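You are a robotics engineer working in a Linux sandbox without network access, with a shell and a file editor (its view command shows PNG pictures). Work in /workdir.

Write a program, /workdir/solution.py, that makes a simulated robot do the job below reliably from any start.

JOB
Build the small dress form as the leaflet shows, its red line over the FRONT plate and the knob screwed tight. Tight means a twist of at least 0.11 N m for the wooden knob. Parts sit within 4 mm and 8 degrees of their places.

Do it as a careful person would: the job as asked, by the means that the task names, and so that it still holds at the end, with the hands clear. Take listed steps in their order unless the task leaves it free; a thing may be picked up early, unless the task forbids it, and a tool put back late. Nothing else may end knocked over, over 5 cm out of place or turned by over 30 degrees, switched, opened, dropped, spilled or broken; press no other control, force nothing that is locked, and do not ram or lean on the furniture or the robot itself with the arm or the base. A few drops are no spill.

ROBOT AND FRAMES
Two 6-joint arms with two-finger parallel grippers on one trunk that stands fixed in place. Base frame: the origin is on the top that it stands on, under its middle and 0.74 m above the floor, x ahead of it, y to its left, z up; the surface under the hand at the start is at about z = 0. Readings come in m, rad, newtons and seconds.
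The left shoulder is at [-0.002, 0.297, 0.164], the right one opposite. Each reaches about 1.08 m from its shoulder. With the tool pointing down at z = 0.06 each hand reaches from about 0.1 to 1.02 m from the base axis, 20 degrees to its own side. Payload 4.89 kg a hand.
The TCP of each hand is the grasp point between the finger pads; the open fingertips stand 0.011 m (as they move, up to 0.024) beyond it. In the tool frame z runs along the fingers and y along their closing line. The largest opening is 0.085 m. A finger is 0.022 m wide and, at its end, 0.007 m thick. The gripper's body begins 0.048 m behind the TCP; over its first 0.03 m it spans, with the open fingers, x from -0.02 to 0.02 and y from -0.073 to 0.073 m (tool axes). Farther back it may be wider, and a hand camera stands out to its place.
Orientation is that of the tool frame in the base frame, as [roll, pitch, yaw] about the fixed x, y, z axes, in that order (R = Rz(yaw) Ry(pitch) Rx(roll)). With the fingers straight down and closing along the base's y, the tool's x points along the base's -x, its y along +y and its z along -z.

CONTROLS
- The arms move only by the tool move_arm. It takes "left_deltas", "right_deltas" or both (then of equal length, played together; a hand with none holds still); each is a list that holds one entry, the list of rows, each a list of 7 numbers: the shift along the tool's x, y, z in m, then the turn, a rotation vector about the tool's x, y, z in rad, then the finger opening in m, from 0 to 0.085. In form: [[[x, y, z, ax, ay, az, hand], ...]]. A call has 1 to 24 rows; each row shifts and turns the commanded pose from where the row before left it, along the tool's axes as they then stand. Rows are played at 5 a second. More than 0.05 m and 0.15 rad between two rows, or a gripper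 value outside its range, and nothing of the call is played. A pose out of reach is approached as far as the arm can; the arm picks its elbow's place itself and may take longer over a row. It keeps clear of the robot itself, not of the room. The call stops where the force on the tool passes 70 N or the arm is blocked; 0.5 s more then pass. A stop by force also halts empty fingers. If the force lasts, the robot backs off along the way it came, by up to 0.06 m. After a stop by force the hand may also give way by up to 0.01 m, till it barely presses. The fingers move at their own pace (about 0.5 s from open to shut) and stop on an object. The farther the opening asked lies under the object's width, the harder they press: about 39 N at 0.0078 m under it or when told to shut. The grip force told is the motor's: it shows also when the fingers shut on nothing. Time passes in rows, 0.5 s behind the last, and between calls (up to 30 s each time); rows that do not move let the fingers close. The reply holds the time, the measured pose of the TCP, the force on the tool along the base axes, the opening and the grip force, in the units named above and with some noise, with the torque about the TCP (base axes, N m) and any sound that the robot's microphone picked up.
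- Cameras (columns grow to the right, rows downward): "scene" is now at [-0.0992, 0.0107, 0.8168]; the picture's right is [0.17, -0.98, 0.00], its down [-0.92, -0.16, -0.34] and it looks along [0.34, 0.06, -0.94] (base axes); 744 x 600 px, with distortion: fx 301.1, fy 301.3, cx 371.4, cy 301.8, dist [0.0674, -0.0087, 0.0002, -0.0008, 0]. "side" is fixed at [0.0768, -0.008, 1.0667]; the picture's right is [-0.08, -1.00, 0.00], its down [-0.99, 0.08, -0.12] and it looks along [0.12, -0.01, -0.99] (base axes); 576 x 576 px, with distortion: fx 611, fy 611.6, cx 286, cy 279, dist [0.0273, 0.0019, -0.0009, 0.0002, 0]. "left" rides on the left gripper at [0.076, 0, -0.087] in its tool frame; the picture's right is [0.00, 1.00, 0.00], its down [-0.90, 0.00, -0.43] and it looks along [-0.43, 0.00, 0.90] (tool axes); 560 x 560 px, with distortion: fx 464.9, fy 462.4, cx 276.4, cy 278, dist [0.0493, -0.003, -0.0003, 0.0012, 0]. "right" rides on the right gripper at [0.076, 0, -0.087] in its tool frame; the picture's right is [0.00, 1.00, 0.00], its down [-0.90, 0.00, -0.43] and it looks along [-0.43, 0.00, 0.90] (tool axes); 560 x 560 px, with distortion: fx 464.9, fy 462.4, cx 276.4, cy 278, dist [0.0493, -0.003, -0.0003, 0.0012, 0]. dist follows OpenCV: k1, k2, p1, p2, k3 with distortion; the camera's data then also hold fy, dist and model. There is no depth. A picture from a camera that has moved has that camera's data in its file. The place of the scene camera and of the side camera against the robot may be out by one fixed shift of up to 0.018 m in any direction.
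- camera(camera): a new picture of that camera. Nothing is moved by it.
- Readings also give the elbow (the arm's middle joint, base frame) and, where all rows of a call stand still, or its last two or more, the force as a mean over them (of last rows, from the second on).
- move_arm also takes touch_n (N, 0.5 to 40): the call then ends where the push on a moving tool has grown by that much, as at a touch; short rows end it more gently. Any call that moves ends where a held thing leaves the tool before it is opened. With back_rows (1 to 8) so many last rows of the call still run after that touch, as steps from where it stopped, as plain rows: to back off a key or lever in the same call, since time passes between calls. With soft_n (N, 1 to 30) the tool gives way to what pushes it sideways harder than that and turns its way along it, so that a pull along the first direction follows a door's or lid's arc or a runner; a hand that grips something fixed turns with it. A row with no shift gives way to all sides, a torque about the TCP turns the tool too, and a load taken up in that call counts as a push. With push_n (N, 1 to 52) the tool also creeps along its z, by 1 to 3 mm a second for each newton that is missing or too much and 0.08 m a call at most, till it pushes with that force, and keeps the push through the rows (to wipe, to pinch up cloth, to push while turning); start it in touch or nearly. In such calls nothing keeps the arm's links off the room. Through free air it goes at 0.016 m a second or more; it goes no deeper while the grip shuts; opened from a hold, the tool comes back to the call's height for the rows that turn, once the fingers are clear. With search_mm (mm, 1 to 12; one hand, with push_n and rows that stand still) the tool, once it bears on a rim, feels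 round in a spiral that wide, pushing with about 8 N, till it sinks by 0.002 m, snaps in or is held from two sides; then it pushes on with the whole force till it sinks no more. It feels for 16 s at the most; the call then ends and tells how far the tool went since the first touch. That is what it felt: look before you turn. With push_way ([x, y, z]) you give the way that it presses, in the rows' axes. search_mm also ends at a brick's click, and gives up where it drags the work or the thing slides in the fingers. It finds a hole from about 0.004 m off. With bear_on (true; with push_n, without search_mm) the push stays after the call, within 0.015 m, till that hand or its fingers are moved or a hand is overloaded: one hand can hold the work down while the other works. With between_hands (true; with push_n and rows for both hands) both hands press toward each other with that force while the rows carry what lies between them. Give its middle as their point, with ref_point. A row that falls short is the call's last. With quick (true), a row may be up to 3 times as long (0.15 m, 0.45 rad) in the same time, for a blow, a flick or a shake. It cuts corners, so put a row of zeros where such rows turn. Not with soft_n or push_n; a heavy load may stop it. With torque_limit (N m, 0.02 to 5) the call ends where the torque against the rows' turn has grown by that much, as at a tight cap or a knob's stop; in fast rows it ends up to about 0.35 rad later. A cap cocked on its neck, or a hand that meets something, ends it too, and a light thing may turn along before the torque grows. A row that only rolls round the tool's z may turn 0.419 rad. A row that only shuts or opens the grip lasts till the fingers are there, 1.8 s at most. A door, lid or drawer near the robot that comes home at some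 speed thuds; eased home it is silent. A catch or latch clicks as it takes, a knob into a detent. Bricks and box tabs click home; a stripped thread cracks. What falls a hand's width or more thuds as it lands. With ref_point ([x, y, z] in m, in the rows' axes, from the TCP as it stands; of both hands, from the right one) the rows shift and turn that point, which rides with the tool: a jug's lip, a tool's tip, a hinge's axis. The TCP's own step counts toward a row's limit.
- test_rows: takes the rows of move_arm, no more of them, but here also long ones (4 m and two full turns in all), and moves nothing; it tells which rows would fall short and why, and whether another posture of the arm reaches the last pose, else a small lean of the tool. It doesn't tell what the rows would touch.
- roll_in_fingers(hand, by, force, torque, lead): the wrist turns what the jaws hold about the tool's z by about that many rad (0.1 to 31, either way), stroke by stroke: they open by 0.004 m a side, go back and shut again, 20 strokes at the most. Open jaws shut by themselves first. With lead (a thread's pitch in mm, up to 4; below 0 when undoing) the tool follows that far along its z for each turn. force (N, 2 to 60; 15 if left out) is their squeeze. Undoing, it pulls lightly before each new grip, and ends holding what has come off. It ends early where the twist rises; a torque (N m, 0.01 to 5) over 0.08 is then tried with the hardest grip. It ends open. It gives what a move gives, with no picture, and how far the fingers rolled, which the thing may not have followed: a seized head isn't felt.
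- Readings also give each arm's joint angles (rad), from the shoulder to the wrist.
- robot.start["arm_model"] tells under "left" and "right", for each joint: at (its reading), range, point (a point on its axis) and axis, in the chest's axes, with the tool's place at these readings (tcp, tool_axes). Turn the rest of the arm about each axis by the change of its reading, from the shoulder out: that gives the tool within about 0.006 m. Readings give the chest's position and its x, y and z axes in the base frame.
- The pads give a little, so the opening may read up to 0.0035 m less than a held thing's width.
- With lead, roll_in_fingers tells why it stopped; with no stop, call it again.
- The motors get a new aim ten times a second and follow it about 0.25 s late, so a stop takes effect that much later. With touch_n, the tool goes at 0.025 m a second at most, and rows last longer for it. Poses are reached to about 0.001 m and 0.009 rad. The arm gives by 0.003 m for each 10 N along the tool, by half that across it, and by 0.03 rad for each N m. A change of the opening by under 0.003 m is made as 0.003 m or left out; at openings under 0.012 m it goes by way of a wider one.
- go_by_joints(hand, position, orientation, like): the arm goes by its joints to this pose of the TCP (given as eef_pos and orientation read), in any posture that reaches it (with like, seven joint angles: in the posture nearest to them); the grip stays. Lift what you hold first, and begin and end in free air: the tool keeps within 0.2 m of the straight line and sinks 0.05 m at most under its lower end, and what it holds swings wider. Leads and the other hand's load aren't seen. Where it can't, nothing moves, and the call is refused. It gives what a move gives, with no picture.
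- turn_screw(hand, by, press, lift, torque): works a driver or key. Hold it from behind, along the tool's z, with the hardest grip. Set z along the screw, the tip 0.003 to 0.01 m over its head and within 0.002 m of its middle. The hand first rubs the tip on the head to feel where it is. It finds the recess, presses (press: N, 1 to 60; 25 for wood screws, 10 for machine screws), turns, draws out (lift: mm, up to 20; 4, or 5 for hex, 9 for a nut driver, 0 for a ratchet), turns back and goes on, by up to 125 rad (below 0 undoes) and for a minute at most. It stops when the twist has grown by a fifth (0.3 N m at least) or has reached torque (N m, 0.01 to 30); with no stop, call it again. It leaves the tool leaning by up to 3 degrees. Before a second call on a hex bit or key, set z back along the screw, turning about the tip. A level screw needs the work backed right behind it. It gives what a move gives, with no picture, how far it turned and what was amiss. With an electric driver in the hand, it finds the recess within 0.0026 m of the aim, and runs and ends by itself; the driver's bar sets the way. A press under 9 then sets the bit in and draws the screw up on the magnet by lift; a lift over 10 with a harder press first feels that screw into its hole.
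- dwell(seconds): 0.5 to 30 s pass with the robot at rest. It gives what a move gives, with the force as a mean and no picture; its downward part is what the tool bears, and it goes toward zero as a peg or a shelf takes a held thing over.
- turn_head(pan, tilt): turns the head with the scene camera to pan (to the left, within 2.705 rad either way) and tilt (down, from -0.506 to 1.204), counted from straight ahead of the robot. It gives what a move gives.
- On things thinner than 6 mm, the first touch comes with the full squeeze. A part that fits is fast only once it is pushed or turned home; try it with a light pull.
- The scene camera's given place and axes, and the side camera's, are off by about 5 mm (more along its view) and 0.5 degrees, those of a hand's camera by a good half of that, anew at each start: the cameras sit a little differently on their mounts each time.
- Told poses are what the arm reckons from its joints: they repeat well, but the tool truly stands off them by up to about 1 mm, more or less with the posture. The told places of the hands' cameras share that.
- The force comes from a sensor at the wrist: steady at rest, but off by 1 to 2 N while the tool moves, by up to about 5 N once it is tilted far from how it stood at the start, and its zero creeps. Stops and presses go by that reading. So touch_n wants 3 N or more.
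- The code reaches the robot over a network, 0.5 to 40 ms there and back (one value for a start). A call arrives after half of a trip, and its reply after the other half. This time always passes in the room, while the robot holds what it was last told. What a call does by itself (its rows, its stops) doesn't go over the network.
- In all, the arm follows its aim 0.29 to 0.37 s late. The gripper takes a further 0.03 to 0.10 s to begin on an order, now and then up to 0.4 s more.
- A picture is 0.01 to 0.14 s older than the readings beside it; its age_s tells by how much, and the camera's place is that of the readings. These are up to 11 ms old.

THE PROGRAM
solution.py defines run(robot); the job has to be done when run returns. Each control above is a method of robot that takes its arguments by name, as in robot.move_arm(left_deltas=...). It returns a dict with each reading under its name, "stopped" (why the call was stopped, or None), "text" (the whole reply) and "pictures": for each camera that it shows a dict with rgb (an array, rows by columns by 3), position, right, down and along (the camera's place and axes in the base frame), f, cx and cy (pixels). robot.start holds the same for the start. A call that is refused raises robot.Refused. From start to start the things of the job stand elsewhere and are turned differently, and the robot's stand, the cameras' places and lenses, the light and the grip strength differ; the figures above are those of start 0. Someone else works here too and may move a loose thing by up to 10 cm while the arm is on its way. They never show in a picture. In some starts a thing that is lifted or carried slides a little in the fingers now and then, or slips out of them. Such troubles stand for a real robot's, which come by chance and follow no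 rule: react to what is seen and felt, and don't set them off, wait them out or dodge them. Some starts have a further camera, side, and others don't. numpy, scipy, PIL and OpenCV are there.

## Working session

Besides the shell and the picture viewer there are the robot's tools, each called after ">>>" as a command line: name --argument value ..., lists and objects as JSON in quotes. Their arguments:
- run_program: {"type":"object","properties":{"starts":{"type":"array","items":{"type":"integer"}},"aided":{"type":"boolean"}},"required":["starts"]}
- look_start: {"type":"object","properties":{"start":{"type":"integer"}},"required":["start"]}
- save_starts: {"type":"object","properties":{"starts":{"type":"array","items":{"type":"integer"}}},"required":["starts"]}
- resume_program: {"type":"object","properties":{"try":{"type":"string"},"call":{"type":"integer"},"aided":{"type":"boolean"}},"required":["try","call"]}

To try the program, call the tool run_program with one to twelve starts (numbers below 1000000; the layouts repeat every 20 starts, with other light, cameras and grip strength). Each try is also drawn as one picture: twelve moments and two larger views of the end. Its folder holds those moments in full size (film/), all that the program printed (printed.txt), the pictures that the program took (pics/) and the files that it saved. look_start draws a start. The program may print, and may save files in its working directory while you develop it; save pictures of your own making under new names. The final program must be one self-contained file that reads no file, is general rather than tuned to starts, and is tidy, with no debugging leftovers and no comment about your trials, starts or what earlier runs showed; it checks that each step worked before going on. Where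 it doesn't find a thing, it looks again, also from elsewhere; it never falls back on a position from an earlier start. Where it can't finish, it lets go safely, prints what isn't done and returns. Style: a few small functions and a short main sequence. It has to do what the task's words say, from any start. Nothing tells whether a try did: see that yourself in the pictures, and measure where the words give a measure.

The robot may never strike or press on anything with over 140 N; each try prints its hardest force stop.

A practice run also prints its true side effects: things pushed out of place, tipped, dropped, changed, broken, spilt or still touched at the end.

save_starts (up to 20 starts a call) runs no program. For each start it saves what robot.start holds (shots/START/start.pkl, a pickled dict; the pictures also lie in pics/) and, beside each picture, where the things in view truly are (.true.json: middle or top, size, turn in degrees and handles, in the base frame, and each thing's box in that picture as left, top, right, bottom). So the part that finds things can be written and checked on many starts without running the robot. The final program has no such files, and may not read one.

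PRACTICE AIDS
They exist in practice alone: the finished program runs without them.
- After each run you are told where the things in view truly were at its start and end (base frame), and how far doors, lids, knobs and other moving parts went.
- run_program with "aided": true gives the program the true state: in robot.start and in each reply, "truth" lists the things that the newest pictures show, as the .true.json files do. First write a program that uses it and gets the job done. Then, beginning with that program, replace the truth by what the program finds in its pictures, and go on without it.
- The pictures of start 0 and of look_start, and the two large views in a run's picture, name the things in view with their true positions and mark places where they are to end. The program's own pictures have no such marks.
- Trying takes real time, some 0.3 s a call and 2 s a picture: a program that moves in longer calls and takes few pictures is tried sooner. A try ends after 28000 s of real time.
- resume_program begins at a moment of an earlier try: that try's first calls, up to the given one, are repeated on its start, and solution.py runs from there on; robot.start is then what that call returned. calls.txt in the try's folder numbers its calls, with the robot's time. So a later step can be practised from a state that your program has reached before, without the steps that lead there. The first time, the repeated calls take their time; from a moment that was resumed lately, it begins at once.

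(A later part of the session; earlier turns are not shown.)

```bash
cd /workdir/dev; cat src/e_rig.py; cat src/f_plan.py
```

```text
# ------------------------------------------------------------------------------------- the robot and what it knows

WIDE, NARROW = 0.0095, 0.004
PLAY = {WIDE: 0.016, NARROW: 0.009}     # by margin: how much wider than a part the fingers open


class Rig:
    """The robot with its working hand, and what is known of the things."""

    def __init__(self, robot):
        self.robot, self.now, self.hand = robot, robot.start, HANDS[0]
        self.openings = dict.fromkeys(HANDS, WIDEST)
        self.corrections = {}   # of the cameras on their mounts
        self.poses = {}         # of the things that stand or lie somewhere
        self.held = {}          # the part in the hand, with its pose in the tool frame
        self.lost = {}          # the last known poses of parts that are not there any more
        self.former = {}        # the poses from which parts have been taken
        self.shunned = []       # the tool poses of grips that have failed
        self.done = {}          # the parts that are built in, with their poses in the foot's frame
        self.loads = {"leaflet": {}, **{board: on_pegs(board) for board in PEGS}, "foot": self.done}
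        self.unseen = []        # the space that has not been looked into
        self.is_tight = False   # the knob
        self.margin = WIDE      # that the arm is to keep in gripping
        self.whim, self.random = 0, np.random.default_rng(0)    # after a mishap the choices are varied

    def reading(self, name):
        return np.array(self.now[f"{self.hand}_{name}"])

    @property
    def joints(self):
        return {hand: np.delete(self.now[f"{hand}_joint angles"], 2) for hand in HANDS}

    @property
    def gap(self):
        return float(self.reading("finger_gap"))

    @property
    def tool(self):
        pose = shift(*self.reading("eef_pos"))
        pose[:3, :3] = Rotation.from_euler("xyz", self.reading("orientation")).as_matrix()
        return pose

    def solids(self, without=()):
        return [(pose @ place, size) for name, pose in self.poses.items() if name not in without
                for place, size in SOLIDS[kind(name)]]

    def place(self, carrier, pose):
        """Notes where the leaflet, a board or the foot is, and with it all that it carries."""
        self.poses.update({carrier: pose, **{name: pose @ place for name, place in self.loads[carrier].items()}})

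    def laden(self, carrier):
        return sum((shape_of(name).moved(place) for name, place in self.loads[carrier].items()), shape_of(carrier))

    def remove(self, name):
        """Notes that a part has left its place, and gives the pose that it had."""
        for load in self.loads.values():
            load.pop(name, None)
        self.former[name] = self.poses.pop(name)
        return self.former[name]

    def on_tool(self):
        return np.concatenate([hand_beads(self.gap)] + [part_beads(*held) for held in self.held.items()])

    def play(self, poses, **options):
        """Takes the tool through the poses, five a second; tells why it stopped short, if it did."""
        rows = [[*to_twist(inv(a) @ b).tolist(), self.openings[self.hand]] for a, b in zip([self.tool] + poses, poses)]
        for first in range(0, len(rows), 24):
            self.now = self.robot.move_arm(**{f"{self.hand}_deltas": [rows[first:first + 24]]}, **options)
            is_empty = "left the tool" in str(self.now["stopped"]) or self.gap < self.openings[self.hand] + 0.004
            if self.held and is_empty:
                name, in_tool = self.held.popitem()
                self.lost[name] = self.tool @ in_tool
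                raise Mishap("it slipped out of the fingers")
            if self.now["stopped"]:
                return self.now["stopped"]
        return None

    def slide(self, goal, step=0.015):
        """Goes straight to the goal and comes to rest."""
        if self.play(between(self.tool, goal, step) + [goal]):
            raise Mishap("the hand was stopped on its way")

    def feel(self, goal, step=0.001, force=8, **options):
        """Goes straight toward the goal; tells whether a touch ended that."""
        return bool(self.play(between(self.tool, goal, step, 0.02), touch_n=force, **options))

    def load(self):
        """The downward force on the resting tool."""
        self.now = self.robot.dwell(seconds=0.5)
        return -self.reading("force")[2]

    def set_opening(self, opening):
        opening = float(np.clip(opening, 0, WIDEST))
        if opening != self.openings[self.hand]:
            self.openings[self.hand] = opening
            self.play([self.tool] * 2)

    def travel(self, goal):
        """Goes to these joint angles by a way that is clear of everything known."""
        start, around = self.joints[self.hand], (self.on_tool(), self.solids() + self.unseen, self.joints)
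        at_ends = clearance(self.hand, [start, goal], *around)

        def is_free(joints):
            near_ends = at_ends - 0.002 + 0.05 * abs(joints[:, None] - [start, goal]).max(2)
            return (clearance(self.hand, joints, *around) > np.minimum(near_ends.min(1), 0.018)).all()

        way = find_way(is_free, start, goal) if at_ends[1] > 0 else None
        log("travel", self.hand, goal, at_ends, way and len(way))
        if way is None:
            raise Mishap("there is no free way for the arm")
        joints = np.concatenate([joint_line(a, b, 0.004) for a, b in zip(way, way[1:])])
        tools = link_poses(self.hand, joints)[-1]
        turns = Rotation.from_matrix(tools[:-1, :3, :3].transpose(0, 2, 1) @ tools[1:, :3, :3]).magnitude()
        times = np.max([norm(np.diff(tools[:, :3, 3], axis=0), axis=1) / 0.035, turns / 0.125,
                        abs(np.diff(joints, axis=0)).max(1) / 0.125], 0).cumsum()
        stopped = self.play(list(tools[1:][np.diff(np.floor(times), prepend=0) > 0]) + [tools[-1]] * 3)
        if stopped or abs(self.joints[self.hand] - goal).max() > 0.08:
            raise Mishap("the arm did not get where it was sent")

    def reach(self, tool):
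        self.travel(joints_for(self.hand, tool, 0.03)[0])

    def has_room(self, tools):
        return clearance(self.hand, joints_for(self.hand, tools), self.on_tool(), self.solids()) > 0.012

    def park(self):
        self.travel(PARKED[self.hand])

    def use(self, hand):
        if hand != self.hand:
            self.park()
            self.hand = hand

    def screens(self, tool):
        things = {**self.poses, **{name: tool @ in_tool for name, in_tool in self.held.items()}}
        return {"fingers": placed(tool, finger_faces(self.gap)), "mast": MAST_FACES,
                **{name: placed(pose, shape_of(name).faces) for name, pose in things.items()}}

    def snap(self):
        picture = self.robot.camera(camera=self.hand)["pictures"][self.hand]
        pose = shift(*picture["position"])
        pose[:3, :3] = Rotation.from_matrix(np.c_[picture["right"], picture["down"], picture["along"]]).as_matrix()
        return View(picture, pose @ self.corrections.get(self.hand, np.eye(4)), self.screens(self.tool))

    def vantage(self, hand, point, distance, slants, taken, without):
        """The cost and the joint angles of the handiest pose from which a hand's camera has the point in sight."""
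        headings, slant = (np.radians(a).ravel() for a in np.meshgrid(range(0, 360, 20), slants))
        cameras = pointing(headings, CAMERA_LEAN - slant) @ CAMERA
        cameras[:, :3, 3] = point - distance * cameras[:, :3, 2]
        joints = joints_for(hand, cameras @ inv(CAMERA))
        on_tool = self.on_tool() if self.held else np.concatenate([hand_beads(gap) for gap in (0.02, 0.05, WIDEST)])
        room = clearance(hand, joints, on_tool, self.solids() + self.unseen)
        sight = point - cameras[:, None, :3, 2] * np.linspace(0.03, distance, 12)[:, None]
        hidden = gap_to_solids(sight, np.zeros(12), self.solids(without) + MAST, 0.02)
        costs = abs(joints - (self.joints if hand == self.hand else PARKED)[hand]).max(1) + 3 * (hand != self.hand)
        costs += 2 * abs(slant - slant[0]) - 30 * np.minimum(room, 0.04) - 200 * hidden
        costs += self.whim * self.random.random(len(costs))
        for view in taken:
            costs += 10 * np.maximum(cameras[:, :3, 2] @ view.pose[:3, 2] - 0.8, 0) / 0.2
        costs = np.where((room > 0.016) & (hidden > 0), costs, np.inf)
        return costs.min(), joints[costs.argmin()]

    def look_at(self, point, distance, count=1, slants=(0, 14, -15, 28), hands=HANDS, through=()):
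        """Up to so many views of the point from about that far, from different sides; slants in degrees from above."""
        views = []
        for _ in range(count):
            for extra in (0, 0.06, 0.14):
                offers = {hand: self.vantage(hand, point, distance + extra, slants, views, through)
                          for hand in ([self.hand] if self.held else hands)}
                hand = min(offers, key=lambda h: offers[h][0])
                if offers[hand][0] < np.inf:
                    self.use(hand)
                    self.travel(offers[hand][1])
                    self.set_opening(self.openings[hand] if self.held else WIDEST)
                    views.append(self.snap())
                    break
        if not views:
            raise Mishap("there is no room to look")
        return views


# ------------------------------------------------------------------------------------------ choosing how to hold

@dataclass
class Part:
    base: str           # what it goes onto
    seat: float         # its height there, in mm
    depth: float        # how far it slides to get there
    turns: int          # in how many ways it fits
    lowest: float       # how far down on it the fingers usually come
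    headings: tuple     # of the tool in its frame, in degrees: the pads lie on flats
    tilts: tuple        # of the tool, the best first
    holds: tuple        # the heights at which it can be held in any other way


SQUARE, ROUND, SIDEWAYS = (0, 180, 90, 270), tuple(np.arange(16) * 22.5 + 11.25), (0, 180)
BESIDE_POLE = (-36, -31, -45, -22, 65, 55, 0, 15, -12, 30)
PARTS = {
    "pole": Part("foot", 13, 24, 4, 100, SQUARE, (-35, -45), (95, 125, 155)),
    "dish": Part("pole", 24, 222, 4, -1, ROUND, (-37, -45, 0), (-2, 8, 16)),
    "column": Part("pole", 29, 217, 4, 14, ROUND, (-37, -45, 0), (21,)),
    "hip": Part("pole", 71, 175, 1, 5, SIDEWAYS, BESIDE_POLE, (20, 35, 50)),
    "waist": Part("pole", 121, 125, 1, 7, SIDEWAYS, BESIDE_POLE, (14,)),
    "bust": Part("pole", 149, 97, 1, 62, SQUARE + ROUND, (0, -12), (12, 26, 75)),
    "neck plate": Part("pole", 225, 21, 4, 2, ROUND, (0, -12), (-6, -2, 5, 12, 16)),
    "knob": Part("pole", 235, 11, 6, 6, ROUND, (0,), (14, 19)),
    "arm": Part("bust", 56.3, 17.5, 2, -28, (165, 195, 15, 345), (0, 15, -15, 30, -30), (-20, -50, -75)),
}
ASIDE = {-31: -7, -22: -9, 55: 8}       # by tilt: how far beside the bore the fingers hold, to clear the pole
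STANDING = ("dish", "column", "hip", "waist", "bust", "neck plate", "knob")
BACK, LIFT, HOVER = 0.05, 0.045, 0.06


def usual_holds(name):
    """Where the pads are, in the part's frame, to take it upright from above, and what each way costs."""
    part = PARTS[name]
    for rank, tilt in enumerate(part.tilts):
        for heading in part.headings:
            on_shoulders = name == "bust" and heading not in SIDEWAYS
            height = part.lowest + 4 * on_shoulders + 11 * abs(np.sin(np.radians(tilt))) + 9 * np.cos(np.radians(tilt))
            hook_side = np.cos(np.radians(heading)) if name == "arm" else 0
            aside = ASIDE.get(tilt, 0) + 6 * hook_side      # the pads must not pinch the hook's bracket
            pads = turn("z", np.radians(heading)) @ shift(aside * MM, 0, height * MM) @ pointing(0, np.radians(tilt))
            yield pads, rank + 3 * (hook_side > 0) + 5 * on_shoulders


def other_holds(name):
    """Ways to hold the part from any side, with the pads more or less far over it."""
    part = PARTS[name]
    for heading in {"arm": range(15, 360, 30), "hip": SQUARE, "waist": SQUARE, "bust": SQUARE}.get(name, part.headings):
        for tilt in range(-180, 180, 15):
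            for height in part.holds:
                for short in (0, 5, 9, 14):
                    pads = shift(z=height * MM) @ pointing(*np.radians([heading, tilt])) @ shift(z=-short * MM)
                    yield pads, 20 + short
    for heading in range(0, 360, 15) if name in STANDING else ():
        for short in (0, 0.35, 0.6):
            between_ends = shift(*middle(name, np.eye(4))) @ turn("z", np.radians(heading)) @ turn("x", PI / 2)
            yield between_ends @ shift(z=-short * abs(surface(name)[:, 0]).max()), 30 + 10 * short


def span_between(points, pads, margin=0.0):
    """How far the points reach toward the one and the other pad."""
    x, y, z = placed(inv(pads), points).T
    inside = y[(abs(x) < 0.011 + margin) & (z > -0.028 - margin) & (z < 0.009 + margin)]
    return np.array([inside.min(initial=1), inside.max(initial=-1)])


@cache
def grips(name):
    """The poses of the tool in the part's frame by which it can be held, the widths and the costs."""
    points, rows = surface(name), []
    tree = cKDTree(points)
    for pads, cost in [*usual_holds(name), *other_holds(name)]:
        span = span_between(points, pads)
        width = round(span[1] - span[0], 3)
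        if 0.008 < width < WIDEST - 0.006:
            tool = pads @ shift(0, span.mean(), 0.009 - tip_reach(width))
            taper = np.diff(span_between(points, pads, 0.002) - span_between(points, pads, -0.003))[0]
            hand = hand_beads(width + 0.002)
            if cost < 20 or taper < 0.005 and (tree.query(placed(tool, hand[:, :3]))[0] > hand[:, 3] - 0.001).all():
                rows.append((tool, width, cost + 1000 * taper * (cost >= 20)))
    return [np.array(column) for column in zip(*rows)]


def room_for(rig, hand, name, tools, widths, rise):
    """For each tool pose the room that the arm has in coming there from behind and in rising from it."""
    tools = np.array(tools)
    stations = [tools @ shift(z=-BACK), tools] + [shift(z=z) @ tools for z in np.linspace(0, rise, 4)[1:]]
    joints = joints_for(hand, np.stack(stations, 1)).reshape(len(tools), -1, 6)
    for failed in rig.shunned:
        joints[norm((tools - failed) * [0.04, 0.04, 0.04, 1], axis=(1, 2)) < 0.025] = np.nan
    solids, room = rig.solids(without=[name]), np.zeros(len(tools))
    for i in np.nonzero(abs(np.diff(joints, axis=1)).max((1, 2)) < 0.7)[0]:
        openings = widths[i], min(widths[i] + PLAY[rig.margin], WIDEST)
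        gaps = clearance(hand, joints[i], np.concatenate([hand_beads(g, 0.85 * rig.margin) for g in openings]), solids)
        room[i] = (gaps.min() > rig.margin) * np.minimum(gaps, 0.03).mean()
    return room


def rise_from(rig, name, pose):
    """How far a part has to be lifted from this pose to be free."""
    return LIFT if seat_under(rig, name, pose, 0.012) is None else PARTS[kind(name)].depth * MM + HOVER


def is_handy(name, pose):
    """Which grips on the part in this pose come from above and stay off the table."""
    tools, widths, _ = grips(kind(name))
    x, y, z, height = (pose @ tools)[:, 2].T
    tips = height + z * tip_reach(widths) - 0.011 * abs(x) - (widths + PLAY[WIDE]) / 2 * abs(y)
    return (z < 0.1) & (abs(y) < 0.6) & (tips > 0.001) & (height - 0.115 * z > 0.05)


def merits(rig, name, pose, among):
    """By hand and grip, how well the part can be taken from this pose or brought to it; zero where it can't."""
    tools, widths, costs = grips(kind(name))
    tools, table = pose @ tools, np.zeros((len(HANDS), len(tools)))
    for row, hand, chosen in zip(table, HANDS, (among + table > 0) & is_handy(name, pose)):
        if chosen.any():
            row[chosen] = room_for(rig, hand, name, tools[chosen], widths[chosen], rise_from(rig, name, pose))
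    return table * 0.95 ** costs


def seats(rig, name):
    """The poses, in the frame of its base, in which the part may end."""
    part = PARTS[kind(name)]
    poses = turn("z", np.arange(part.turns) * 2 * PI / part.turns) @ shift(z=part.seat * MM)
    if kind(name) == "arm":
        taken = [seat[0, 3] for other, seat in rig.done.items() if kind(other) == "arm"]
        return [pose for pose in poses @ shift(x=58.4 * MM) if all(pose[0, 3] * x < 0 for x in taken)]
    return list(poses)


def base_of(rig, name):
    return rig.poses[PARTS[kind(name)].base]


def seat_under(rig, name, pose, within):
    """The seat that lies under this pose and is turned most like it, if there is one."""
    offsets = [(pose - base_of(rig, name) @ seat, seat) for seat in seats(rig, name)]
    near = [(norm(off[:3, :3]), seat) for off, seat in offsets if norm(off[:2, 3]) < within and off[2, 3] > -0.03]
    return min(near, key=lambda item: item[0], default=(0, None))[1]


def free_places(rig, name, rests):
    """Poses, in no order, in which the part could rest on the bare table."""
    for k, (x, y, yaw) in enumerate(rig.random.uniform([0.12, -0.42, 0], [0.45, 0.42, 2 * PI], (1200, 3))):
        pose = shift(x, y) @ turn("z", yaw) @ rests[k % len(rests)]
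        part = part_beads(name, pose)
        if gap_to_solids(part[None, :, :3], part[:, 3], rig.solids(without=[name]) + MAST)[0] > 0.02:
            yield pose


def stopovers(rig, name, taking, rests, onward):
    """Some free places to which the part can be brought, and from which one of the onward grips can take it."""
    rests = [rest for rest in rests if (taking * is_handy(name, rest)).any() and (onward * is_handy(name, rest)).any()]
    offers = []
    for place in free_places(rig, name, rests) if rests else ():
        table = taking * merits(rig, name, place, taking)
        if table.any():
            table *= (onward * merits(rig, name, place, onward)).max()
        if table.any():
            offers.append((table, place, False))
        if len(offers) == 10:
            break
    return offers


def options(rig, name):
    """Lists of offers, the most direct first: merits by hand and grip, where to go, and whether that is the seat."""
    pose, usual = rig.poses[name], grips(kind(name))[2] < 20

    def putting(among):
        return [(merits(rig, name, base_of(rig, name) @ seat, among), seat) for seat in seats(rig, name)]

    def seating(among):
        return np.max([table for table, _ in putting(among)], 0)

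    for among in (usual, ~usual):
        taking = merits(rig, name, pose, among)
        if among is usual or name not in STANDING:
            yield [(taking * table, seat, True) for table, seat in putting(taking)]
        if name in STANDING:
            yield stopovers(rig, name, taking, [np.eye(4)], seating(usual))
    onward, sides = is_handy(name, np.eye(4)) if name in STANDING else seating(True), on_its_side(name)
    for rests in (sides, [lying(name, 90, roll) for roll in (90, 270)], [resting(name, pose)]):
        yield stopovers(rig, name, taking, rests, onward)
    for _ in range(3):      # each time one more stopover away from the seat
        onward = np.any([handy for handy in (is_handy(name, rest) for rest in sides) if (onward * handy).any()], 0)
        yield stopovers(rig, name, taking, sides, onward)
    if rig.margin == NARROW:
        yield stopovers(rig, name, taking, [resting(name, pose)], is_handy(name, pose))


def plan(rig, name):
    """The hand, the number of the grip, where to go and whether that is the seat; None if no grip suits."""
    for rig.margin in (WIDE, NARROW):
        for offers in options(rig, name):
            table = np.array([offer[0] * [[1 + 0.1 * (hand == rig.hand)] for hand in HANDS] for offer in offers])
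            log("plan", name, len(offers), (table > 0).sum())
            if table.any():
                table *= 1 + rig.whim * rig.random.random(table.shape)
                offer, hand, grip = np.unravel_index(np.argmax(table), table.shape)
                return HANDS[hand], grip, *offers[offer][1:]
    rig.shunned.clear()
    return None


def ways_out(rig, name):
    """Clear shifts of the part along the table, each with how open a place it leads to."""
    pose, solids, ways = rig.poses[name], rig.solids(without=[name]) + MAST + ROOM[1:], []
    points, over = placed(pose, surface(name))[::5], middle(name, pose) + np.linspace(0.02, 0.2, 7)[:, None] * UP
    for angle, length in rig.random.uniform([0, 0.025], [2 * PI, 0.1], (200, 2)):
        way = length * np.array([np.cos(angle), np.sin(angle), 0])
        gaps = gap_to_solids(points + np.linspace(0 * way, way, 9)[:, None] + 0.004 * UP, 0 * points[:, 0], solids)
        if gaps.min() > min(gaps[0], 0) - 0.002 and (way[0] > 0 or over[0, 0] + way[0] > 0.06):
            ways.append((gaps[-1] + gap_to_solids((over + way)[:, None], np.zeros(1), solids, 0.1).mean(), way))
    return ways


def pokes(rig, name, side):
    """Poses of the tool in which the shut fingers, leaning this way and that, all but touch that side of a part."""
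    pose, fingers = rig.poses[name], hand_beads(0.0)
    own, span = [(pose @ place, size) for place, size in SOLIDS[kind(name)]], np.ptp(surface(name)[:, 2])
    for along, high, heading, tilt, roll in rig.random.random((50, 5)):
        point = middle(name, pose) + (along - 0.5) * (span > 0.1) * span * pose[:3, 2] + (high - 0.5) * 0.01 * UP
        tool = pointing(2 * PI * heading, 1.25 * tilt) @ turn("z", 2 * PI * roll) @ shift(z=-tip_reach(0.0))
        tools = shift(*(point + np.arange(0, 0.08, 0.003)[:, None] * side).T) @ tool
        yield from tools[gap_to_solids(placed_in_each(tools, fingers[:, :3]), fingers[:, 3], own) > 0.003][:1]


def plan_push(rig, name):
    """How to get a part out of a tight place: the hand, its start, its way, and whether it drags it by its top."""
    solids, fingers = rig.solids(without=[name]), hand_beads(0.0, 0.85 * NARROW)
    offers = [(merit, way, is_drag) for merit, way in ways_out(rig, name) for is_drag in (False, True)]
    reluctance = rig.random.uniform(0.01, 0.05)     # a push is surer than a drag
    for _, way, is_drag in sorted(offers, key=lambda offer: reluctance * offer[2] - offer[0]):
        for start in pokes(rig, name, UP if is_drag else -unit(way)):
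            path = [start @ shift(z=-BACK), start @ shift(z=-BACK / 2), start]
            path += between(start, shift(*way) @ start, 0.015) + [shift(*way) @ path[0]]
            for hand in HANDS:
                joints = joints_for(hand, path)
                if abs(np.diff(joints, axis=0)).max() < 0.7 and clearance(hand, joints, fingers, solids).min() > NARROW:
                    return hand, start, way, is_drag
    raise Mishap("the fingers can neither grip nor push it")
```

```bash
cd /workdir/dev; cat src/b_shapes.py; cat tplan.py t53.py mk.sh fin.sh guard.py sub.py; cat before.txt | head -60
```

```text
# ---------------------------------------------------------------------------------------- shapes, measures in mm

@dataclass(eq=False)
class Shape:
    edges: np.ndarray       # both ends and the normals of the two faces that meet there
    sharp: np.ndarray       # edges that show even where they are no outline
    faces: np.ndarray       # triangles

    def __add__(self, other):
        return Shape(*map(np.concatenate, zip(vars(self).values(), vars(other).values())))

    def moved(self, pose):
        edges = np.concatenate([placed(pose, self.edges[:, :2]), self.edges[:, 2:] @ pose[:3, :3].T], 1)
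        return Shape(edges, self.sharp, placed(pose, self.faces))


def ring(a, z, b=None, y=0.0, power=2.0, count=32):
    angle = (np.arange(count) + 0.5) * 2 * PI / count
    c, s = np.cos(angle), np.sin(angle)
    size = (abs(c) ** power + abs(s) ** power) ** (-1 / power)
    return np.c_[a * size * c, y + (b or a) * size * s, z + 0 * angle] * MM


def oblong(a, z, b=None, x=0.0, y=0.0):
    return (np.array([[1, 1, 0], [-1, 1, 0], [-1, -1, 0], [1, -1, 0]]) * [a, b or a, 0] + [x, y, z]) * MM


def loft(*rings):
    """The closed body through rings that are listed from the bottom outward and up."""
    a = np.array([0 * rings[0] + rings[0].mean(0), *rings, 0 * rings[0] + rings[-1].mean(0)])
    b = np.roll(a, -1, 1)
    n = unit(np.cross(b[1:] - a[:-1], a[1:] - b[:-1]))
    edges = np.r_[np.stack([a[1:-1], b[1:-1], n[:-1], n[1:]], 2),
                  np.stack([a[1:-2], a[2:-1], n[1:-1], np.roll(n[1:-1], 1, 1)], 2)].reshape(-1, 4, 3)
    faces = np.r_[np.stack([a[1:-1], b[1:-1], b[2:]], 2), np.stack([a[:-2], b[1:-1], a[1:-1]], 2)]
    return Shape(edges, (edges[:, 2] * edges[:, 3]).sum(1) < 0.72, faces.reshape(-1, 3, 3))


def turned(*profile, count=32):
    return loft(*[ring(radius, z, count=count) for radius, z in profile])


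def padded(*profile, chest=()):
    rings = [ring(a, z, b, y, 2.4 if a > 15 else 2) for a, b, y, z in profile]
    for points, swell in zip(rings, chest):
        points[:, 1] -= swell * MM * (points[:, 1] < 0) * np.exp(-((abs(points[:, 0]) / MM - 15) / 9) ** 2)
    return loft(*rings)


def block(a, b, bottom, top, x=0.0, y=0.0):
    return loft(oblong(a, bottom, b, x, y), oblong(a, top, b, x, y))


def mark(outline, normal=UP):
    """A closed line on a flat face."""
    edges = np.stack([outline, np.roll(outline, -1, 0), 0 * outline + normal, 0 * outline + normal], 1)
    return Shape(edges, np.ones(len(edges), bool), np.zeros((0, 3, 3)))


def bore(bottom, top):
    return mark(oblong(5.3, top)) + mark(oblong(5.3, bottom), -UP)


def bracket(x, y, top):
    return block(4.3, 8.8, top - 14, top, x, y) + mark(oblong(1.8, top, 6.3, x, y))


def box(a, b, bottom, top, x=0.0, y=0.0, lean=0.0):
    """A solid to keep clear of: its pose and half sizes. With b = 0 it is a cylinder."""
    middle = shift(x * MM, y * MM, (bottom + top) / 2 * MM)
    return middle @ turn("x", lean), np.array([a, b, (top - bottom) / 2]) * MM


SHAPES = {
    "leaflet": loft(oblong(210, 0, 96.5), oblong(210, 267, 1, y=54)),
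    "stand board": block(105, 100, 0, 8) + block(11.9, 11.9, 8, 33.6, -68.2, 62),
    "body board": block(105, 100, 0, 8) + block(5.8, 38.9, 8, 134, 56.4, 53.2)
    + bracket(66.7, 28.3, 134) + bracket(66.7, 78.3, 134),
    "foot": turned((60, 0), (60, 7.1), (56.7, 10.6), (20, 13.2), count=48) + block(9.8, 9.8, 13.2, 37)
    + mark(oblong(5.15, 37)) + mark(oblong(16.3, 13.2, 5.4, y=-47.6)),
    "pole": loft(oblong(4, 0), oblong(5, 2), oblong(5, 233), oblong(4, 235)) + turned((4, 235), (4, 244.3), (3, 246)),
    "dish": turned((20, 0), (28.1, 3), (29.1, 14.1), (27.1, 14.1), (26.1, 6.1), (20, 5.1)) + bore(0, 5.1),
    "column": turned((14, 0), (14, 3.9), (11.1, 7), (13.4, 13), (13.7, 21), (13.4, 29), (11.1, 35), (14, 38.1),
                     (14, 42)) + bore(0, 42),
    "hip": padded((42.3, 25.8, 0.9, 0), (43.2, 27, 1.3, 12), (42.6, 26.8, 1.6, 24), (38.8, 24.8, 1.1, 38),
                  (33.2, 21.9, 0, 50)) + bore(0, 50),
    "waist": padded((33.2, 21.9, 0, 0), (29.8, 20, 0, 8), (28.4, 19.6, 0, 14), (29.5, 20.1, 0, 20), (32.1, 21.4, 0, 28))
    + bore(0, 28),
    "bust": padded((32.2, 21.4, 0, 0), (34.9, 22.5, 0, 12), (36.5, 24, 0, 20), (37.5, 23, 0, 28), (38.4, 21, 0, 40),
                   (39.7, 16, 0.4, 50), (32.9, 14, 1, 57), (12.9, 13, 0, 64), (12.5, 12.5, 0, 76),
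                   chest=(0, 3.5, 8.5, 7.5, 2))
    + bore(0, 76) + bracket(-42.7, 0, 48) + bracket(42.7, 0, 48),
    "neck plate": turned((14.4, 0), (15.05, 8.2), (13.1, 10)) + bore(0, 10),
    "knob": turned((10.9, 0), (10.9, 2.7), (10.3, 4.9), (13.2, 9.3), (13.6, 16), (13.4, 20), (11.5, 23.7), (5.8, 26.9),
                   (1, 28)),
    "arm": turned((5.1, -121), (6.9, -112), (8.4, -80), (9.45, -50), (10.6, -17), (9.6, -6.1), (6.05, 0), count=24)
    + block(4.6, 5.9, -8.3, -5.3, -12.6) + block(1.5, 5.9, -25, -8.3, -15.7),
}
SOLIDS = {
    "leaflet": [box(210, 4, -19, 285, y=-21, lean=-0.512), box(210, 4, -2, 268, y=74, lean=0.155),
                box(210, 55, 0, 120, y=25), box(210, 72, 0, 55, y=7)],
    "stand board": [box(105, 100, 0, 8), box(12, 12, 8, 34, -68, 62), box(6, 6, 8, 30, 35, 45)]
    + [box(5, 5, 8, 22, x, y) for x, y in ((-68, -50), (0, -55), (66, -55))],
    "body board": [box(105, 100, 0, 8), box(6, 39, 8, 134, 56.4, 53.2)]
    + [box(5, 5, 8, 24, x, y) for x, y in ((-52, -52), (52, -52), (-48, 48))],
    "foot": [box(60, 0, 0, 13), box(10, 10, 13, 37)],
    "pole": [box(5, 5, 0, 246)],
    "dish": [box(29, 0, 0, 14)],
    "column": [box(14, 0, 0, 42)],
    "hip": [box(42, 27, 0, 38, y=1), box(34, 22, 38, 50)],
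    "waist": [box(32, 22, 0, 28)],
    "bust": [box(36, 27, 0, 48, y=-3), box(47, 9, 34, 48), box(34, 14, 48, 60), box(13, 0, 60, 76)],
    "neck plate": [box(15, 0, 0, 10)],
    "knob": [box(13.6, 0, 0, 28)],
    "arm": [box(10.6, 0, -122, 0)],
}
ROOM = [box(3000, 3000, -999, 0), box(3000, 500, 0, 3000, y=-1100), box(500, 3000, 0, 3000, x=1190),
        box(210, 620, 615, 1000, x=625), box(65, 20, 510, 620, 625, 355), box(65, 20, 510, 620, 625, -355)]
MAST = [box(47, 0, 0, 100), box(103, 22, 98, 126, x=-28), box(100, 140, 790, 1010, x=-160),
        (shift(-0.083, 0, 0.46) @ turn("y", -0.22), np.array([0.018, 0.018, 0.36]))]
MAST_FACES = (turned((42, 0), (42, 50), (25, 98)) + block(103, 22, 98, 126, x=-28)).faces
UNSEEN = [box(250, 600, 0, 268, x=450), box(150, 170, 0, 268, x=50)]
HANGING = shift(-15.7 * MM, 0, -15 * MM) @ turn("y", 0.062) @ shift(15.7 * MM, 0, 15 * MM)
PEGS = {"stand board": {"pole": (-68, 62, 8), "dish": (34.7, 45.1, 14), "column": (-68, -50, 8),
                        "neck plate": (0, -55, 8), "knob": (66, -55, 8)},
        "body board": {"hip": (-52, -52.5, 8), "waist": (52, -52, 8), "bust": (-48, 48.2, 8),
                       "first arm": (82.4, 78.3, 142.6), "second arm": (82.4, 28.3, 142.6)}}


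def kind(name):
    return "arm" if name.endswith("arm") else name


def settled(name, pose):
    """How a part that is put in this pose comes to rest: an arm swings in on its hook."""
    return pose @ HANGING if kind(name) == "arm" else pose


def on_pegs(board):
    return {name: settled(name, shift(*np.multiply(place, MM))) for name, place in PEGS[board].items()}


def shape_of(name):
    """A thing goes by its name; a group of things by its shape."""
    return name if isinstance(name, Shape) else SHAPES[kind(name)]


@cache
def surface(name):
    ends = shape_of(name).edges[:, :2]
    return np.concatenate([np.linspace(a, b, int(norm(b - a) / 0.002) + 2)[:-1] for a, b in ends])


def middle(name, pose):
    heights = surface(name)[:, 2]
    return placed(pose, UP * (heights.min() + heights.max()) / 2)


def resting(name, pose):
    """The part turned as in this pose, on the table with its middle over the origin."""
    return shift(*-middle(name, pose)[:2], -placed(pose, surface(name))[:, 2].min()) @ pose


def lying(name, tilt, roll):
    return resting(name, turn("x", np.radians(tilt)) @ turn("z", np.radians(roll)))


def on_its_side(name):
    """The ways in which a part lies still on its side."""
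    rests = [lying(name, 90, roll) for roll in range(0, 360, 15)]
    heights = np.array([middle(name, rest)[2] for rest in rests])
    return [rest for rest, height in zip(rests, heights) if height < heights.min() + 0.003]


import sys,time,pickle
from m import *
import m
from tr import truth
m.log=lambda *a:None
def setup(n):
    class R: start=pickle.load(open(f'../shots/{n}/start.pkl','rb'))
    rig=Rig(R); P=true_poses(truth(n))
    P['stand board']=P['dish']@shift(-.0347,-.0451,-.014)
    if 'body board' not in P: P['body board']=P['hip']@shift(.052,.0525,-.008)
    rig.poses={k:P[k] for k in('foot','leaflet','stand board','body board')}
    for b in PEGS: rig.poses.update({k:P[b]@T for k,T in on_pegs(b).items()})
    if n%20==0: rig.poses['bust']=P['bust']
    return rig
def solve(rig,name,out):
    try:
      for k in range(5):
        p=plan(rig,name)
        if p is None: raise Mishap()
        hand,g,seat,final=p; rig.hand=hand; G=grips(kind(name)); grip=G[0][g]; T=rig.poses[name]@grip
        out.append('%s %s%d/%d%s'%(name[:4],hand[0],np.degrees(np.arctan2(-T[0,1],T[1,1]))%360,round(np.degrees(np.arctan2(grip[2,0],-grip[2,2]))),'*' if G[2][g]>=20 else ''))
        if final: return seat
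        rig.poses[name]=seat; out[-1]+=' >%.2f,%.2f%s'%(*seat[:2,3],'L' if seat[2,2]<.5 else '')
    except Mishap: pass
    out.append(name[:5]+' XXXX'); return seats(rig,name)[0]
if __name__=='__main__':
  for n in map(int,sys.argv[1:]):
    rig=setup(n); out=[]; t=time.time()
    for name in STEPS:
        seat=solve(rig,name,out); rig.done[name]=shift(*seat[:3,3]) if name=='pole' else rig.done[PARTS[kind(name)].base]@settled(name,seat); rig.poses[name]=nominal(rig,name)
    print(n,'|'.join(out),'%.0fs'%(time.time()-t),flush=True)
from t52 import *
import time
from multiprocessing import Pool
cv2.setNumThreads(1)
def prep(v,mode):
    rgb=v.picture['rgb']
    if mode=='med': rgb=cv2.medianBlur(rgb,9)
    if mode=='hue':
        f=cv2.medianBlur(rgb,7).astype(np.float32)+8
        rgb=np.repeat(100*f[...,2:]/f[...,:1],3,2)
    return View({**v.picture,'rgb':rgb},v.pose,v.screens)
def job(r):
    out=r; T=truth(r)
    for mode in sys.argv[1].split(','):
        V=[prep(v,mode) for v in views_of(r)]; found=[]
        for spot in REGIONS:
            places=search(V,'leaflet',spot,0.15,[np.eye(4)])
            poses=[pose for place,count in zip(places,(4,1)) for pose in place[:count]]
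            found.append(best_of(V,'leaflet',poses,3*UPRIGHT))
        err=[norm(to_twist(inv(T)@p)*[1,1,1,.2,.2,.2]) for p,s in found]
        good=max([(s,e) for (p,s),e in zip(found,err) if e<.03],default=(0,0)); bad=max([s for (p,s),e in zip(found,err) if e>=.03],default=0)
        out+=f'  {mode} good {good[0]:.2f} err {good[1]*1000:4.1f} bad {bad:.2f}'
    return out
sel=[r for r in runs if int(r.split('start')[1]) in (121,135,137,138,172,215,217,232,237,248,252,257,258,261,112,107)] if len(sys.argv)<3 else runs
with Pool(2) as p:
    for o in p.imap(job,sel): print(o,flush=True)
#!/bin/bash
cd /workdir/dev; cat src/?_*.py > m.py; cat aid.py >> m.py; cat m.py "$@" > ../solution.py
#!/bin/bash
cd /workdir/dev; cat src/?_*.py | grep -v -E '^\s*log\(' > ../solution.py
awk 'length>120{print FNR": "length}' ../solution.py; python - <<'P'
import ast,re
s=open('/workdir/solution.py').read(); t=ast.parse(s)
# names that are defined but never used
words=re.findall(r'\w+',s)
from collections import Counter
c=Counter(words)
for n in ast.walk(t):
    if isinstance(n,(ast.FunctionDef,ast.ClassDef)) and c[n.name]<2 and not n.name.startswith('__'): print('unused',n.name)
    if isinstance(n,ast.FunctionDef):
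        st={x.id for x in ast.walk(n) if isinstance(x,ast.Name) and isinstance(x.ctx,ast.Store)}|{a.arg for a in n.args.args}
        ld={x.id for x in ast.walk(n) if isinstance(x,ast.Name) and isinstance(x.ctx,ast.Load)}
        if st-ld-{'_'}: print('unused local',n.name,st-ld-{'_'})
for n in t.body:
    if isinstance(n,ast.Assign):
        for x in ast.walk(n):
            if isinstance(x,ast.Name) and isinstance(x.ctx,ast.Store) and c[x.id]<2: print('unused global',x.id)
print(len(s.splitlines()),'lines', 'log' in c, 'print' in c and c['print'])
P
_run=run; _log=log; N={'MISHAP':0,'hunt':0,'DROP':0}
class Abort(BaseException): pass
def log(*a):
    _log(*a)
    if a[0] in N:
        N[a[0]]+=1
        if N['MISHAP']>9+2*N['DROP'] or N['hunt']>16+5*N['DROP']: N['MISHAP']=N['hunt']=-999; raise Abort()
def run(robot):
    import traceback
    try: _run(robot); log('END',N); print('END',N)
    except BaseException as e:
        log(traceback.format_exc()); r=robot.camera(camera='scene'); print('CRASH',repr(e))
def sub(p,*pairs):
    s=open(p).read()
    for a,b in pairs:
        assert s.count(a)==1,(p,a,s.count(a)); s=s.replace(a,b)
    open(p,'w').write(s)
0 pole r180/-35|dish r348/-37|colu l78/-37|hip l92/-36|wais r92/30|bust r3/-75* >0.28,-0.33L|bust r9/-45* >0.25,-0.40|bust l96/0|neck r191/0|knob l281/0|firs r106/0|seco r77/0 18s
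1 pole r178/-35|dish l211/-37|colu l99/-37|hip l83/-36|wais r263/-36|bust l263/0|neck r189/0|knob l76/0|firs l97/0|seco l248/0 2s
2 pole r180/-35|dish l213/-45|colu l101/-37|hip l265/15 >0.34,0.36|hip l81/65|wais r265/-36|bust l265/0|neck r191/0|knob l348/0|firs l70/0|seco l250/0 4s
3 pole r178/-35|dish r211/-37|colu l99/-37|hip l269/15 >0.32,0.32|hip l251/-31|wais r269/-45|bust l269/0|neck r189/0|knob l99/0|firs l74/0|seco l254/0 3s
4 pole r180/-35|dish r348/-37|colu l101/-37|hip l272/15 >0.34,0.36|hip l261/-36|wais r92/55|bust l272/0|neck l78/-12|knob l348/0|firs l77/0|seco l257/0 3s
5 pole r93/-35|dish r217/-37|colu l82/-37|hip l275/15 >0.32,0.32|hip l251/-31|wais r275/-36|bust l275/0|neck r82/0|knob l195/0|firs l80/0|seco l260/0 3s
7 pole r180/-35|dish r348/-37|colu l78/-37|hip l284/15 >0.32,0.32|hip l251/-36|wais l284/-12 >0.37,0.35|wais l260/-36|bust l284/0|neck r191/0|knob l11/0|firs l89/0|seco l89/0 4s
8 pole r176/-35|dish r209/-37|colu l97/-30* >0.36,0.27|colu l211/-37|hip l263/15 >0.34,0.39|hip r45/-31|wais l263/-12 >0.31,0.38|wais l254/-36|bust l263/0|neck r74/0|knob r97/15* >0.25,0.13|knob l317/0|firs l68/0|seco l248/0 45s
9 pole r176/-35|dish r210/-37|colu l278/60* >0.38,0.27|colu l206/-37|hip l271/15 >0.34,0.39|hip r45/-36|wais r271/-36|bust r91/0|neck r98/0|knob r143/0|firs r105/0|seco l76/0 14s
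10 pole r181/-35|dish r349/-37|colu l102/-37|hip l272/15 >0.45,0.37|hip l258/-36|wais r272/-36 >0.34,-0.40|wais r98/30|bust l272/0|neck r102/0|knob l102/0|firs l77/0|seco l257/0 5s
11 pole r180/-35|dish r123/-45|colu l101/-37|hip l268/0 >0.41,0.30|hip l208/-31|wais r268/-36|bust r268/-12|neck r191/0|knob l348/0|firs l73/0|seco l253/0 9s
12 pole r180/-35|dish r348/-37|colu l101/-37|hip l271/15 >0.42,0.39|hip l241/-36|wais r271/-45|bust l91/0|neck l101/-12|knob l281/0|firs l76/0|seco l256/0 4s
13 pole r180/-35|dish r348/-37|colu l101/-37|hip r297/-31 >0.14,-0.15|hip l171/-36|wais l297/-36|bust l297/0|neck r78/0|knob r11/15* >0.18,-0.20|knob l33/0|firs r131/0|seco l102/0 27s
14 pole r180/-35|dish r213/-37|colu l101/-37|hip l272/15 >0.32,0.32|hip l251/-36|wais r92/55|bust l92/0|neck r191/0|knob l348/0|firs l77/0|seco l257/0 4s
15 pole r180/-35|dish l213/-37|colu l101/-37|hip r264/-31|wais r264/-45|bust l264/0|neck r78/0|knob r123/15* >0.37,-0.32|knob r17/0|firs l69/0|seco l249/0 29s
16 pole r178/-35|dish r211/-37|colu l99/-37|hip l291/0 >0.41,0.30|hip l208/-36|wais l291/-12 >0.37,0.35|wais l260/-36|bust l291/0|neck r99/0|knob l99/0|firs r125/0|seco l96/0 5s
17 pole r180/-35|dish r348/-37|colu l101/-37|hip l271/15 >0.32,0.32|hip l251/-36|wais r271/-36|bust l91/0|neck r191/0|knob l348/0|firs l76/0|seco l256/0 5s
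18 pole r178/-35|dish r211/-37|colu l99/-37|hip l267/15 >0.45,0.37|hip l258/-31|wais r267/-36|bust l267/0|neck r76/0|knob l346/0|firs l72/0|seco l252/0 5s
19 pole r180/-35|dish r213/-37|colu l101/-37|hip r259/-22 >0.33,0.28|hip l266/-36|wais r259/-36 >0.37,0.40|wais l243/-36|bust l79/0|neck r191/0|knob l11/0|firs l93/0|seco l244/0 5s
```

```bash
cd /workdir/dev; cat after.txt | cut -c1-330; cat t52.py; cat e11.py | head -40
```

```text
0 pole r180/-35|dish l213/-37|colu l78/-37|hip l92/-36|wais r92/30|bust r183/75* >0.28,-0.33L|bust r9/-45* >0.25,-0.40|bust l96/0|neck l78/-12|knob l281/0|firs r106/0|seco l77/0 30s
1 pole r178/-35|dish l211/-37|colu l99/-37|hip l83/-36|wais r263/-36|bust l263/0|neck l76/-12|knob l76/0|firs l97/0|seco l248/0 4s
2 pole r180/-35|dish l213/-45|colu l101/-37|hip l265/15 >0.34,0.36|hip l81/65|waist XXXX|bust l265/0|neck l78/-12|knob l348/0|firs l70/0|seco l250/0 10s
3 pole r178/-35|dish l189/-45|colu l99/-37|hip l269/15 >0.37,0.38|hip l289/-31|wais r269/-45|bust l269/0|neck l99/-12|knob l99/0|firs l74/0|seco l254/0 7s
4 pole r180/-35|dish r348/-37|colu l101/-37|hip l272/15 >0.34,0.36|hip l261/-36|wais r92/55|bust l272/0|neck l78/-12|knob l348/0|firs l77/0|seco l257/0 7s
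5 pole r183/-35|dish l195/-37|colu l82/-37|hip l275/15 >0.32,0.32|hip l251/-31|wais r275/-45|bust l275/0|neck l82/-12|knob l195/0|firs l80/0|seco l260/0 6s
7 pole r180/-35|dish l213/-37|colu l78/-37|hip l284/15 >0.37,0.38|hip l289/-36|wais l284/-12 >0.37,0.35|wais l260/-36|bust l284/0|neck l78/-12|knob l11/0|firs l89/0|seco l89/0 6s
8 pole r176/-35|dish l187/-45|colu l97/-30* >0.38,0.27|colu l206/-37|hip l263/15 >0.34,0.39|hip r45/-31|wais l263/-12 >0.31,0.38|wais l254/-36|bust l263/0|neck r7/-12|knob r97/15* >0.25,0.13|knob l317/0|firs l68/0|seco l248/0 71s
9 pole r176/-35|dish l188/-37|colu l278/60* >0.38,0.27|colu l206/-37|hip l271/15 >0.41,0.39|hip l132/-36|wais l271/-12 >0.31,0.38|wais l254/-36|bust l271/0|neck r165/-12|knob r75/15* >0.25,0.13|knob l317/0|firs r105/0|seco l76/0 45s
10 pole r181/-35|dish r349/-45|colu l102/-37|hip l272/15 >0.45,0.37|hip l258/-36|wais r272/-45 >0.41,0.31|wais l152/-36|bust l272/0|neck l102/-12|knob l102/0|firs l77/0|seco l257/0 5s
11 pole r180/-35|dish l213/-45|colu l101/-37|hip l268/15 >0.32,0.32|hip l251/-31|wais r268/-45|bust l88/0|neck l78/-12|knob l348/0|firs l73/0|seco l253/0 11s
12 pole r180/-35|dish l213/-37|colu l101/-37|hip r91/30 >0.29,0.27|hip r359/-36|wais r271/-45|bust l271/0|neck l101/-12|knob l281/0|firs l76/0|seco l256/0 6s
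13 pole r180/-35|dish r348/-37|colu l101/-37|hip r297/-31 >0.14,-0.15|hip l171/-36|wais l297/-36|bust l297/0|neck l101/-12|knob l258/15* >0.34,0.33|knob l349/0|firs r131/0|seco l102/0 52s
14 pole r180/-35|dish r348/-37|colu l101/-37|hip l272/15 >0.37,0.38|hip l289/-36|wais r92/55|bust l272/0|neck l78/-12|knob l348/0|firs l77/0|seco l257/0 6s
15 pole r180/-35|dish l213/-37|colu l101/-37|hip r264/-31|wais r264/-45|bust l264/0|neck l101/-12|knob l348/15* >0.33,0.32|knob l138/0|firs l69/0|seco l249/0 43s
16 pole r178/-35|dish l189/-37|colu l99/-37|hip l291/15 >0.37,0.38|hip l289/-36|wais l291/-12 >0.37,0.35|wais l260/-36|bust l291/0|neck r99/0|knob l99/0|firs r125/0|seco l96/0 6s
17 pole r180/-35|dish r348/-45|colu l101/-37|hip l271/15 >0.32,0.32|hip l251/-36|wais r271/-45|bust l271/0|neck l78/-12|knob l348/0|firs l76/0|seco l256/0 4s
18 pole r178/-35|dish l189/-45|colu l99/-37|hip l267/15 >0.32,0.32|hip l251/-31|wais r267/-45|bust l267/0|neck l76/-12|knob l346/0|firs l72/0|seco l252/0 5s
19 pole r180/-35|dish l236/-37|colu l101/-37|hip r259/-22 >0.34,0.36|hip l261/-36|wais r259/-45 >0.42,-0.41|wais r43/65|bust l79/0|neck l123/-12|knob l11/0|firs l93/0|seco l244/0 6s
from rv import *
import re,collections
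runs=[f.split('/')[2] for f in sorted(glob.glob('../runs/0[23]*/v001.pkl')) if open(f.replace('v001.pkl','log.txt')).read().count('seek leaflet')]
L=collections.defaultdict(list)
for r in runs:
    for l in open(f'../runs/{r}/log.txt'):
        if l.startswith('seek leaflet'):
            t=np.array(l.split('[')[1].split(']')[0].split(),float)/1000
            if t[1]>-.15: L[int(r.split('start')[1])%20].append(t)
TRUE={k:from_twist(np.median(v,0)) for k,v in L.items()}
def views_of(r,n=3):
    key=r.replace('_start','.'); return [load(key,i)['view'].only('fingers','mast') for i in range(1,n+1)]
def truth(r): return TRUE[int(r.split('start')[1])%20]
if __name__=='__main__':
  u,w=np.meshgrid(np.linspace(-.2,.2,30),np.linspace(.05,.95,12))
  face=np.c_[u.ravel(),-.0965+w.ravel()*.133,w.ravel()*.265]
  for r in runs:
    V=views_of(r); out=[]
    for T in (truth(r),truth(r)@shift(x=.42)):
        c=np.concatenate([colours_at(v,placed(T,face[in_sight(v,'leaflet',T,face+[0,-.001,.001])])) for v in V],1)
        out.append((np.percentile(c[2]/c[0],[10,50,90]).round(2),np.percentile(c[1],[10,50,90]).round()))
    print(r,*out[0],*out[1])
from sub import sub
sub('src/b_shapes.py',
('loft(oblong(210, 0, 96.5), oblong(210, 265, 1, y=37.5))','loft(oblong(210, 0, 96.5), oblong(210, 267, 1, y=54))'),
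('[box(210, 4, -17, 283, y=-28, lean=-0.468), box(210, 4, -4, 270, y=65, lean=0.219),','[box(210, 4, -19, 285, y=-21, lean=-0.512), box(210, 4, -2, 268, y=74, lean=0.155),'))
sub('src/c_arms.py',
('''slice(36, None), slice(46, None)
''','''slice(36, None), slice(46, None)
HOUSINGS = np.r_[17:24, 32:38]      # at both ends of the forearm; they need a wider berth
'''),
('''        least[valid] = np.min(to_robot + [gap_to_solids(*moving, ROOM + solids)], 0)
''','''        to_room = [gap_to_solids(*moving, ROOM + solids),
                   gap_to_solids(c[:, HOUSINGS], r[HOUSINGS], ROOM + solids) - 0.024]
        least[valid] = np.min(to_robot + to_room, 0)
'''))
```

```bash
cd /workdir/dev; grep -n -B6 -A4 "did not get" ../runs/039_start258/log.txt | cut -c1-220; grep -n -i "force" ../runs/039_start258/calls.txt | head; ls ../runs | grep -E "_start219"; cat t57.py t58.py | head -70
```

```text
030_start219
043_start219
from t35 import *
def rep(rig,hand,q,names):
    q=np.array([q]); L=link_poses(hand,q); c,r=arm_beads(hand,q,hand_beads(.03))
    for nm,sl,k in (('upper',slice(9,23),1),('fore',slice(23,38),2),('wrist',slice(38,43),3)):
        per={n:gap_to_solids(c[:,sl],r[sl],[(P@pl,s) for pl,s in SOLIDS[kind(n)]],.1).min() for n,P in rig.poses.items()}
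        for i,s in enumerate(MAST): per[f'mast{i}']=gap_to_solids(c[:,sl],r[sl],[s],.1).min()
        for i,s in enumerate(ROOM): per[f'room{i}']=gap_to_solids(c[:,sl],r[sl],[s],.1).min()
        print('   ',nm,{n:round(float(v*1000),1) for n,v in per.items() if v<.09})
        for n,p in names.items(): print('        ',n,'in link',(placed(inv(L[k][0]),p)*1000).round(1))
    print('elbow origin',(L[1][0]@shift(z=.425))[:3,3],L[2][0][:3,3])
rig,d=mkrig('39.258',125); rep(rig,'right',[1.077,1.086,0.578,1.382,1.719,2.042],{'knob top':np.array([.147,-.001,.276])})
rig,d=mkrig('30.219',39); rep(rig,'left',[1.25,0.284,1.97,1.847,2.066,2.337],{'pole top':np.array([.184,.018,.259])})
from rv import *
import collections
G={'shoulder':slice(5,11),'upper':slice(11,17),'elbow':slice(17,24),'fore':slice(24,32),'foreend':slice(32,38),'wrist1':slice(38,43),'wrist2':slice(43,46)}
R=collections.defaultdict(list)
for run in sorted(glob.glob('../runs/0[23]*/v001.pkl')):
    dr=run[:-8]; last=None
    for f in sorted(glob.glob(dr+'v*.pkl')):
        d=pickle.load(open(f,'rb'))
        if 'foot' not in d['poses']: continue
        tools=[d['tool']]
        for n,it in d['held'].items():
            p=d['tool']@it; P=PARTS[kind(n)]
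            if P.base=='pole' and 'pole' in d['poses'] and norm((p-d['poses']['pole'])[:2,3])<.006:
                tools.append(shift(z=d['poses']['pole'][2,3]+P.seat*MM-p[2,3])@d['tool'])
        q=joints_for(d['hand'],tools,0.0); q=q[~np.isnan(q).any(1)]
        if not len(q): continue
        c,r=arm_beads(d['hand'],q,hand_beads(.03))
        S={k:[(P@pl,s) for pl,s in SOLIDS[kind(k)]] for k,P in d['poses'].items() if k!='leaflet'}
        allS=sum(S.values(),[])
        for g,sl in G.items():
            if gap_to_solids(c[:,sl],r[sl],allS).min()<.04:
                v,k=min((gap_to_solids(c[:,sl],r[sl],s).min(),k) for k,s in S.items()); R[g].append((round(float(v*1000)),k,f[8:-4]))
for g in G: print(g,len(R[g]),sorted(R[g])[:12])
```

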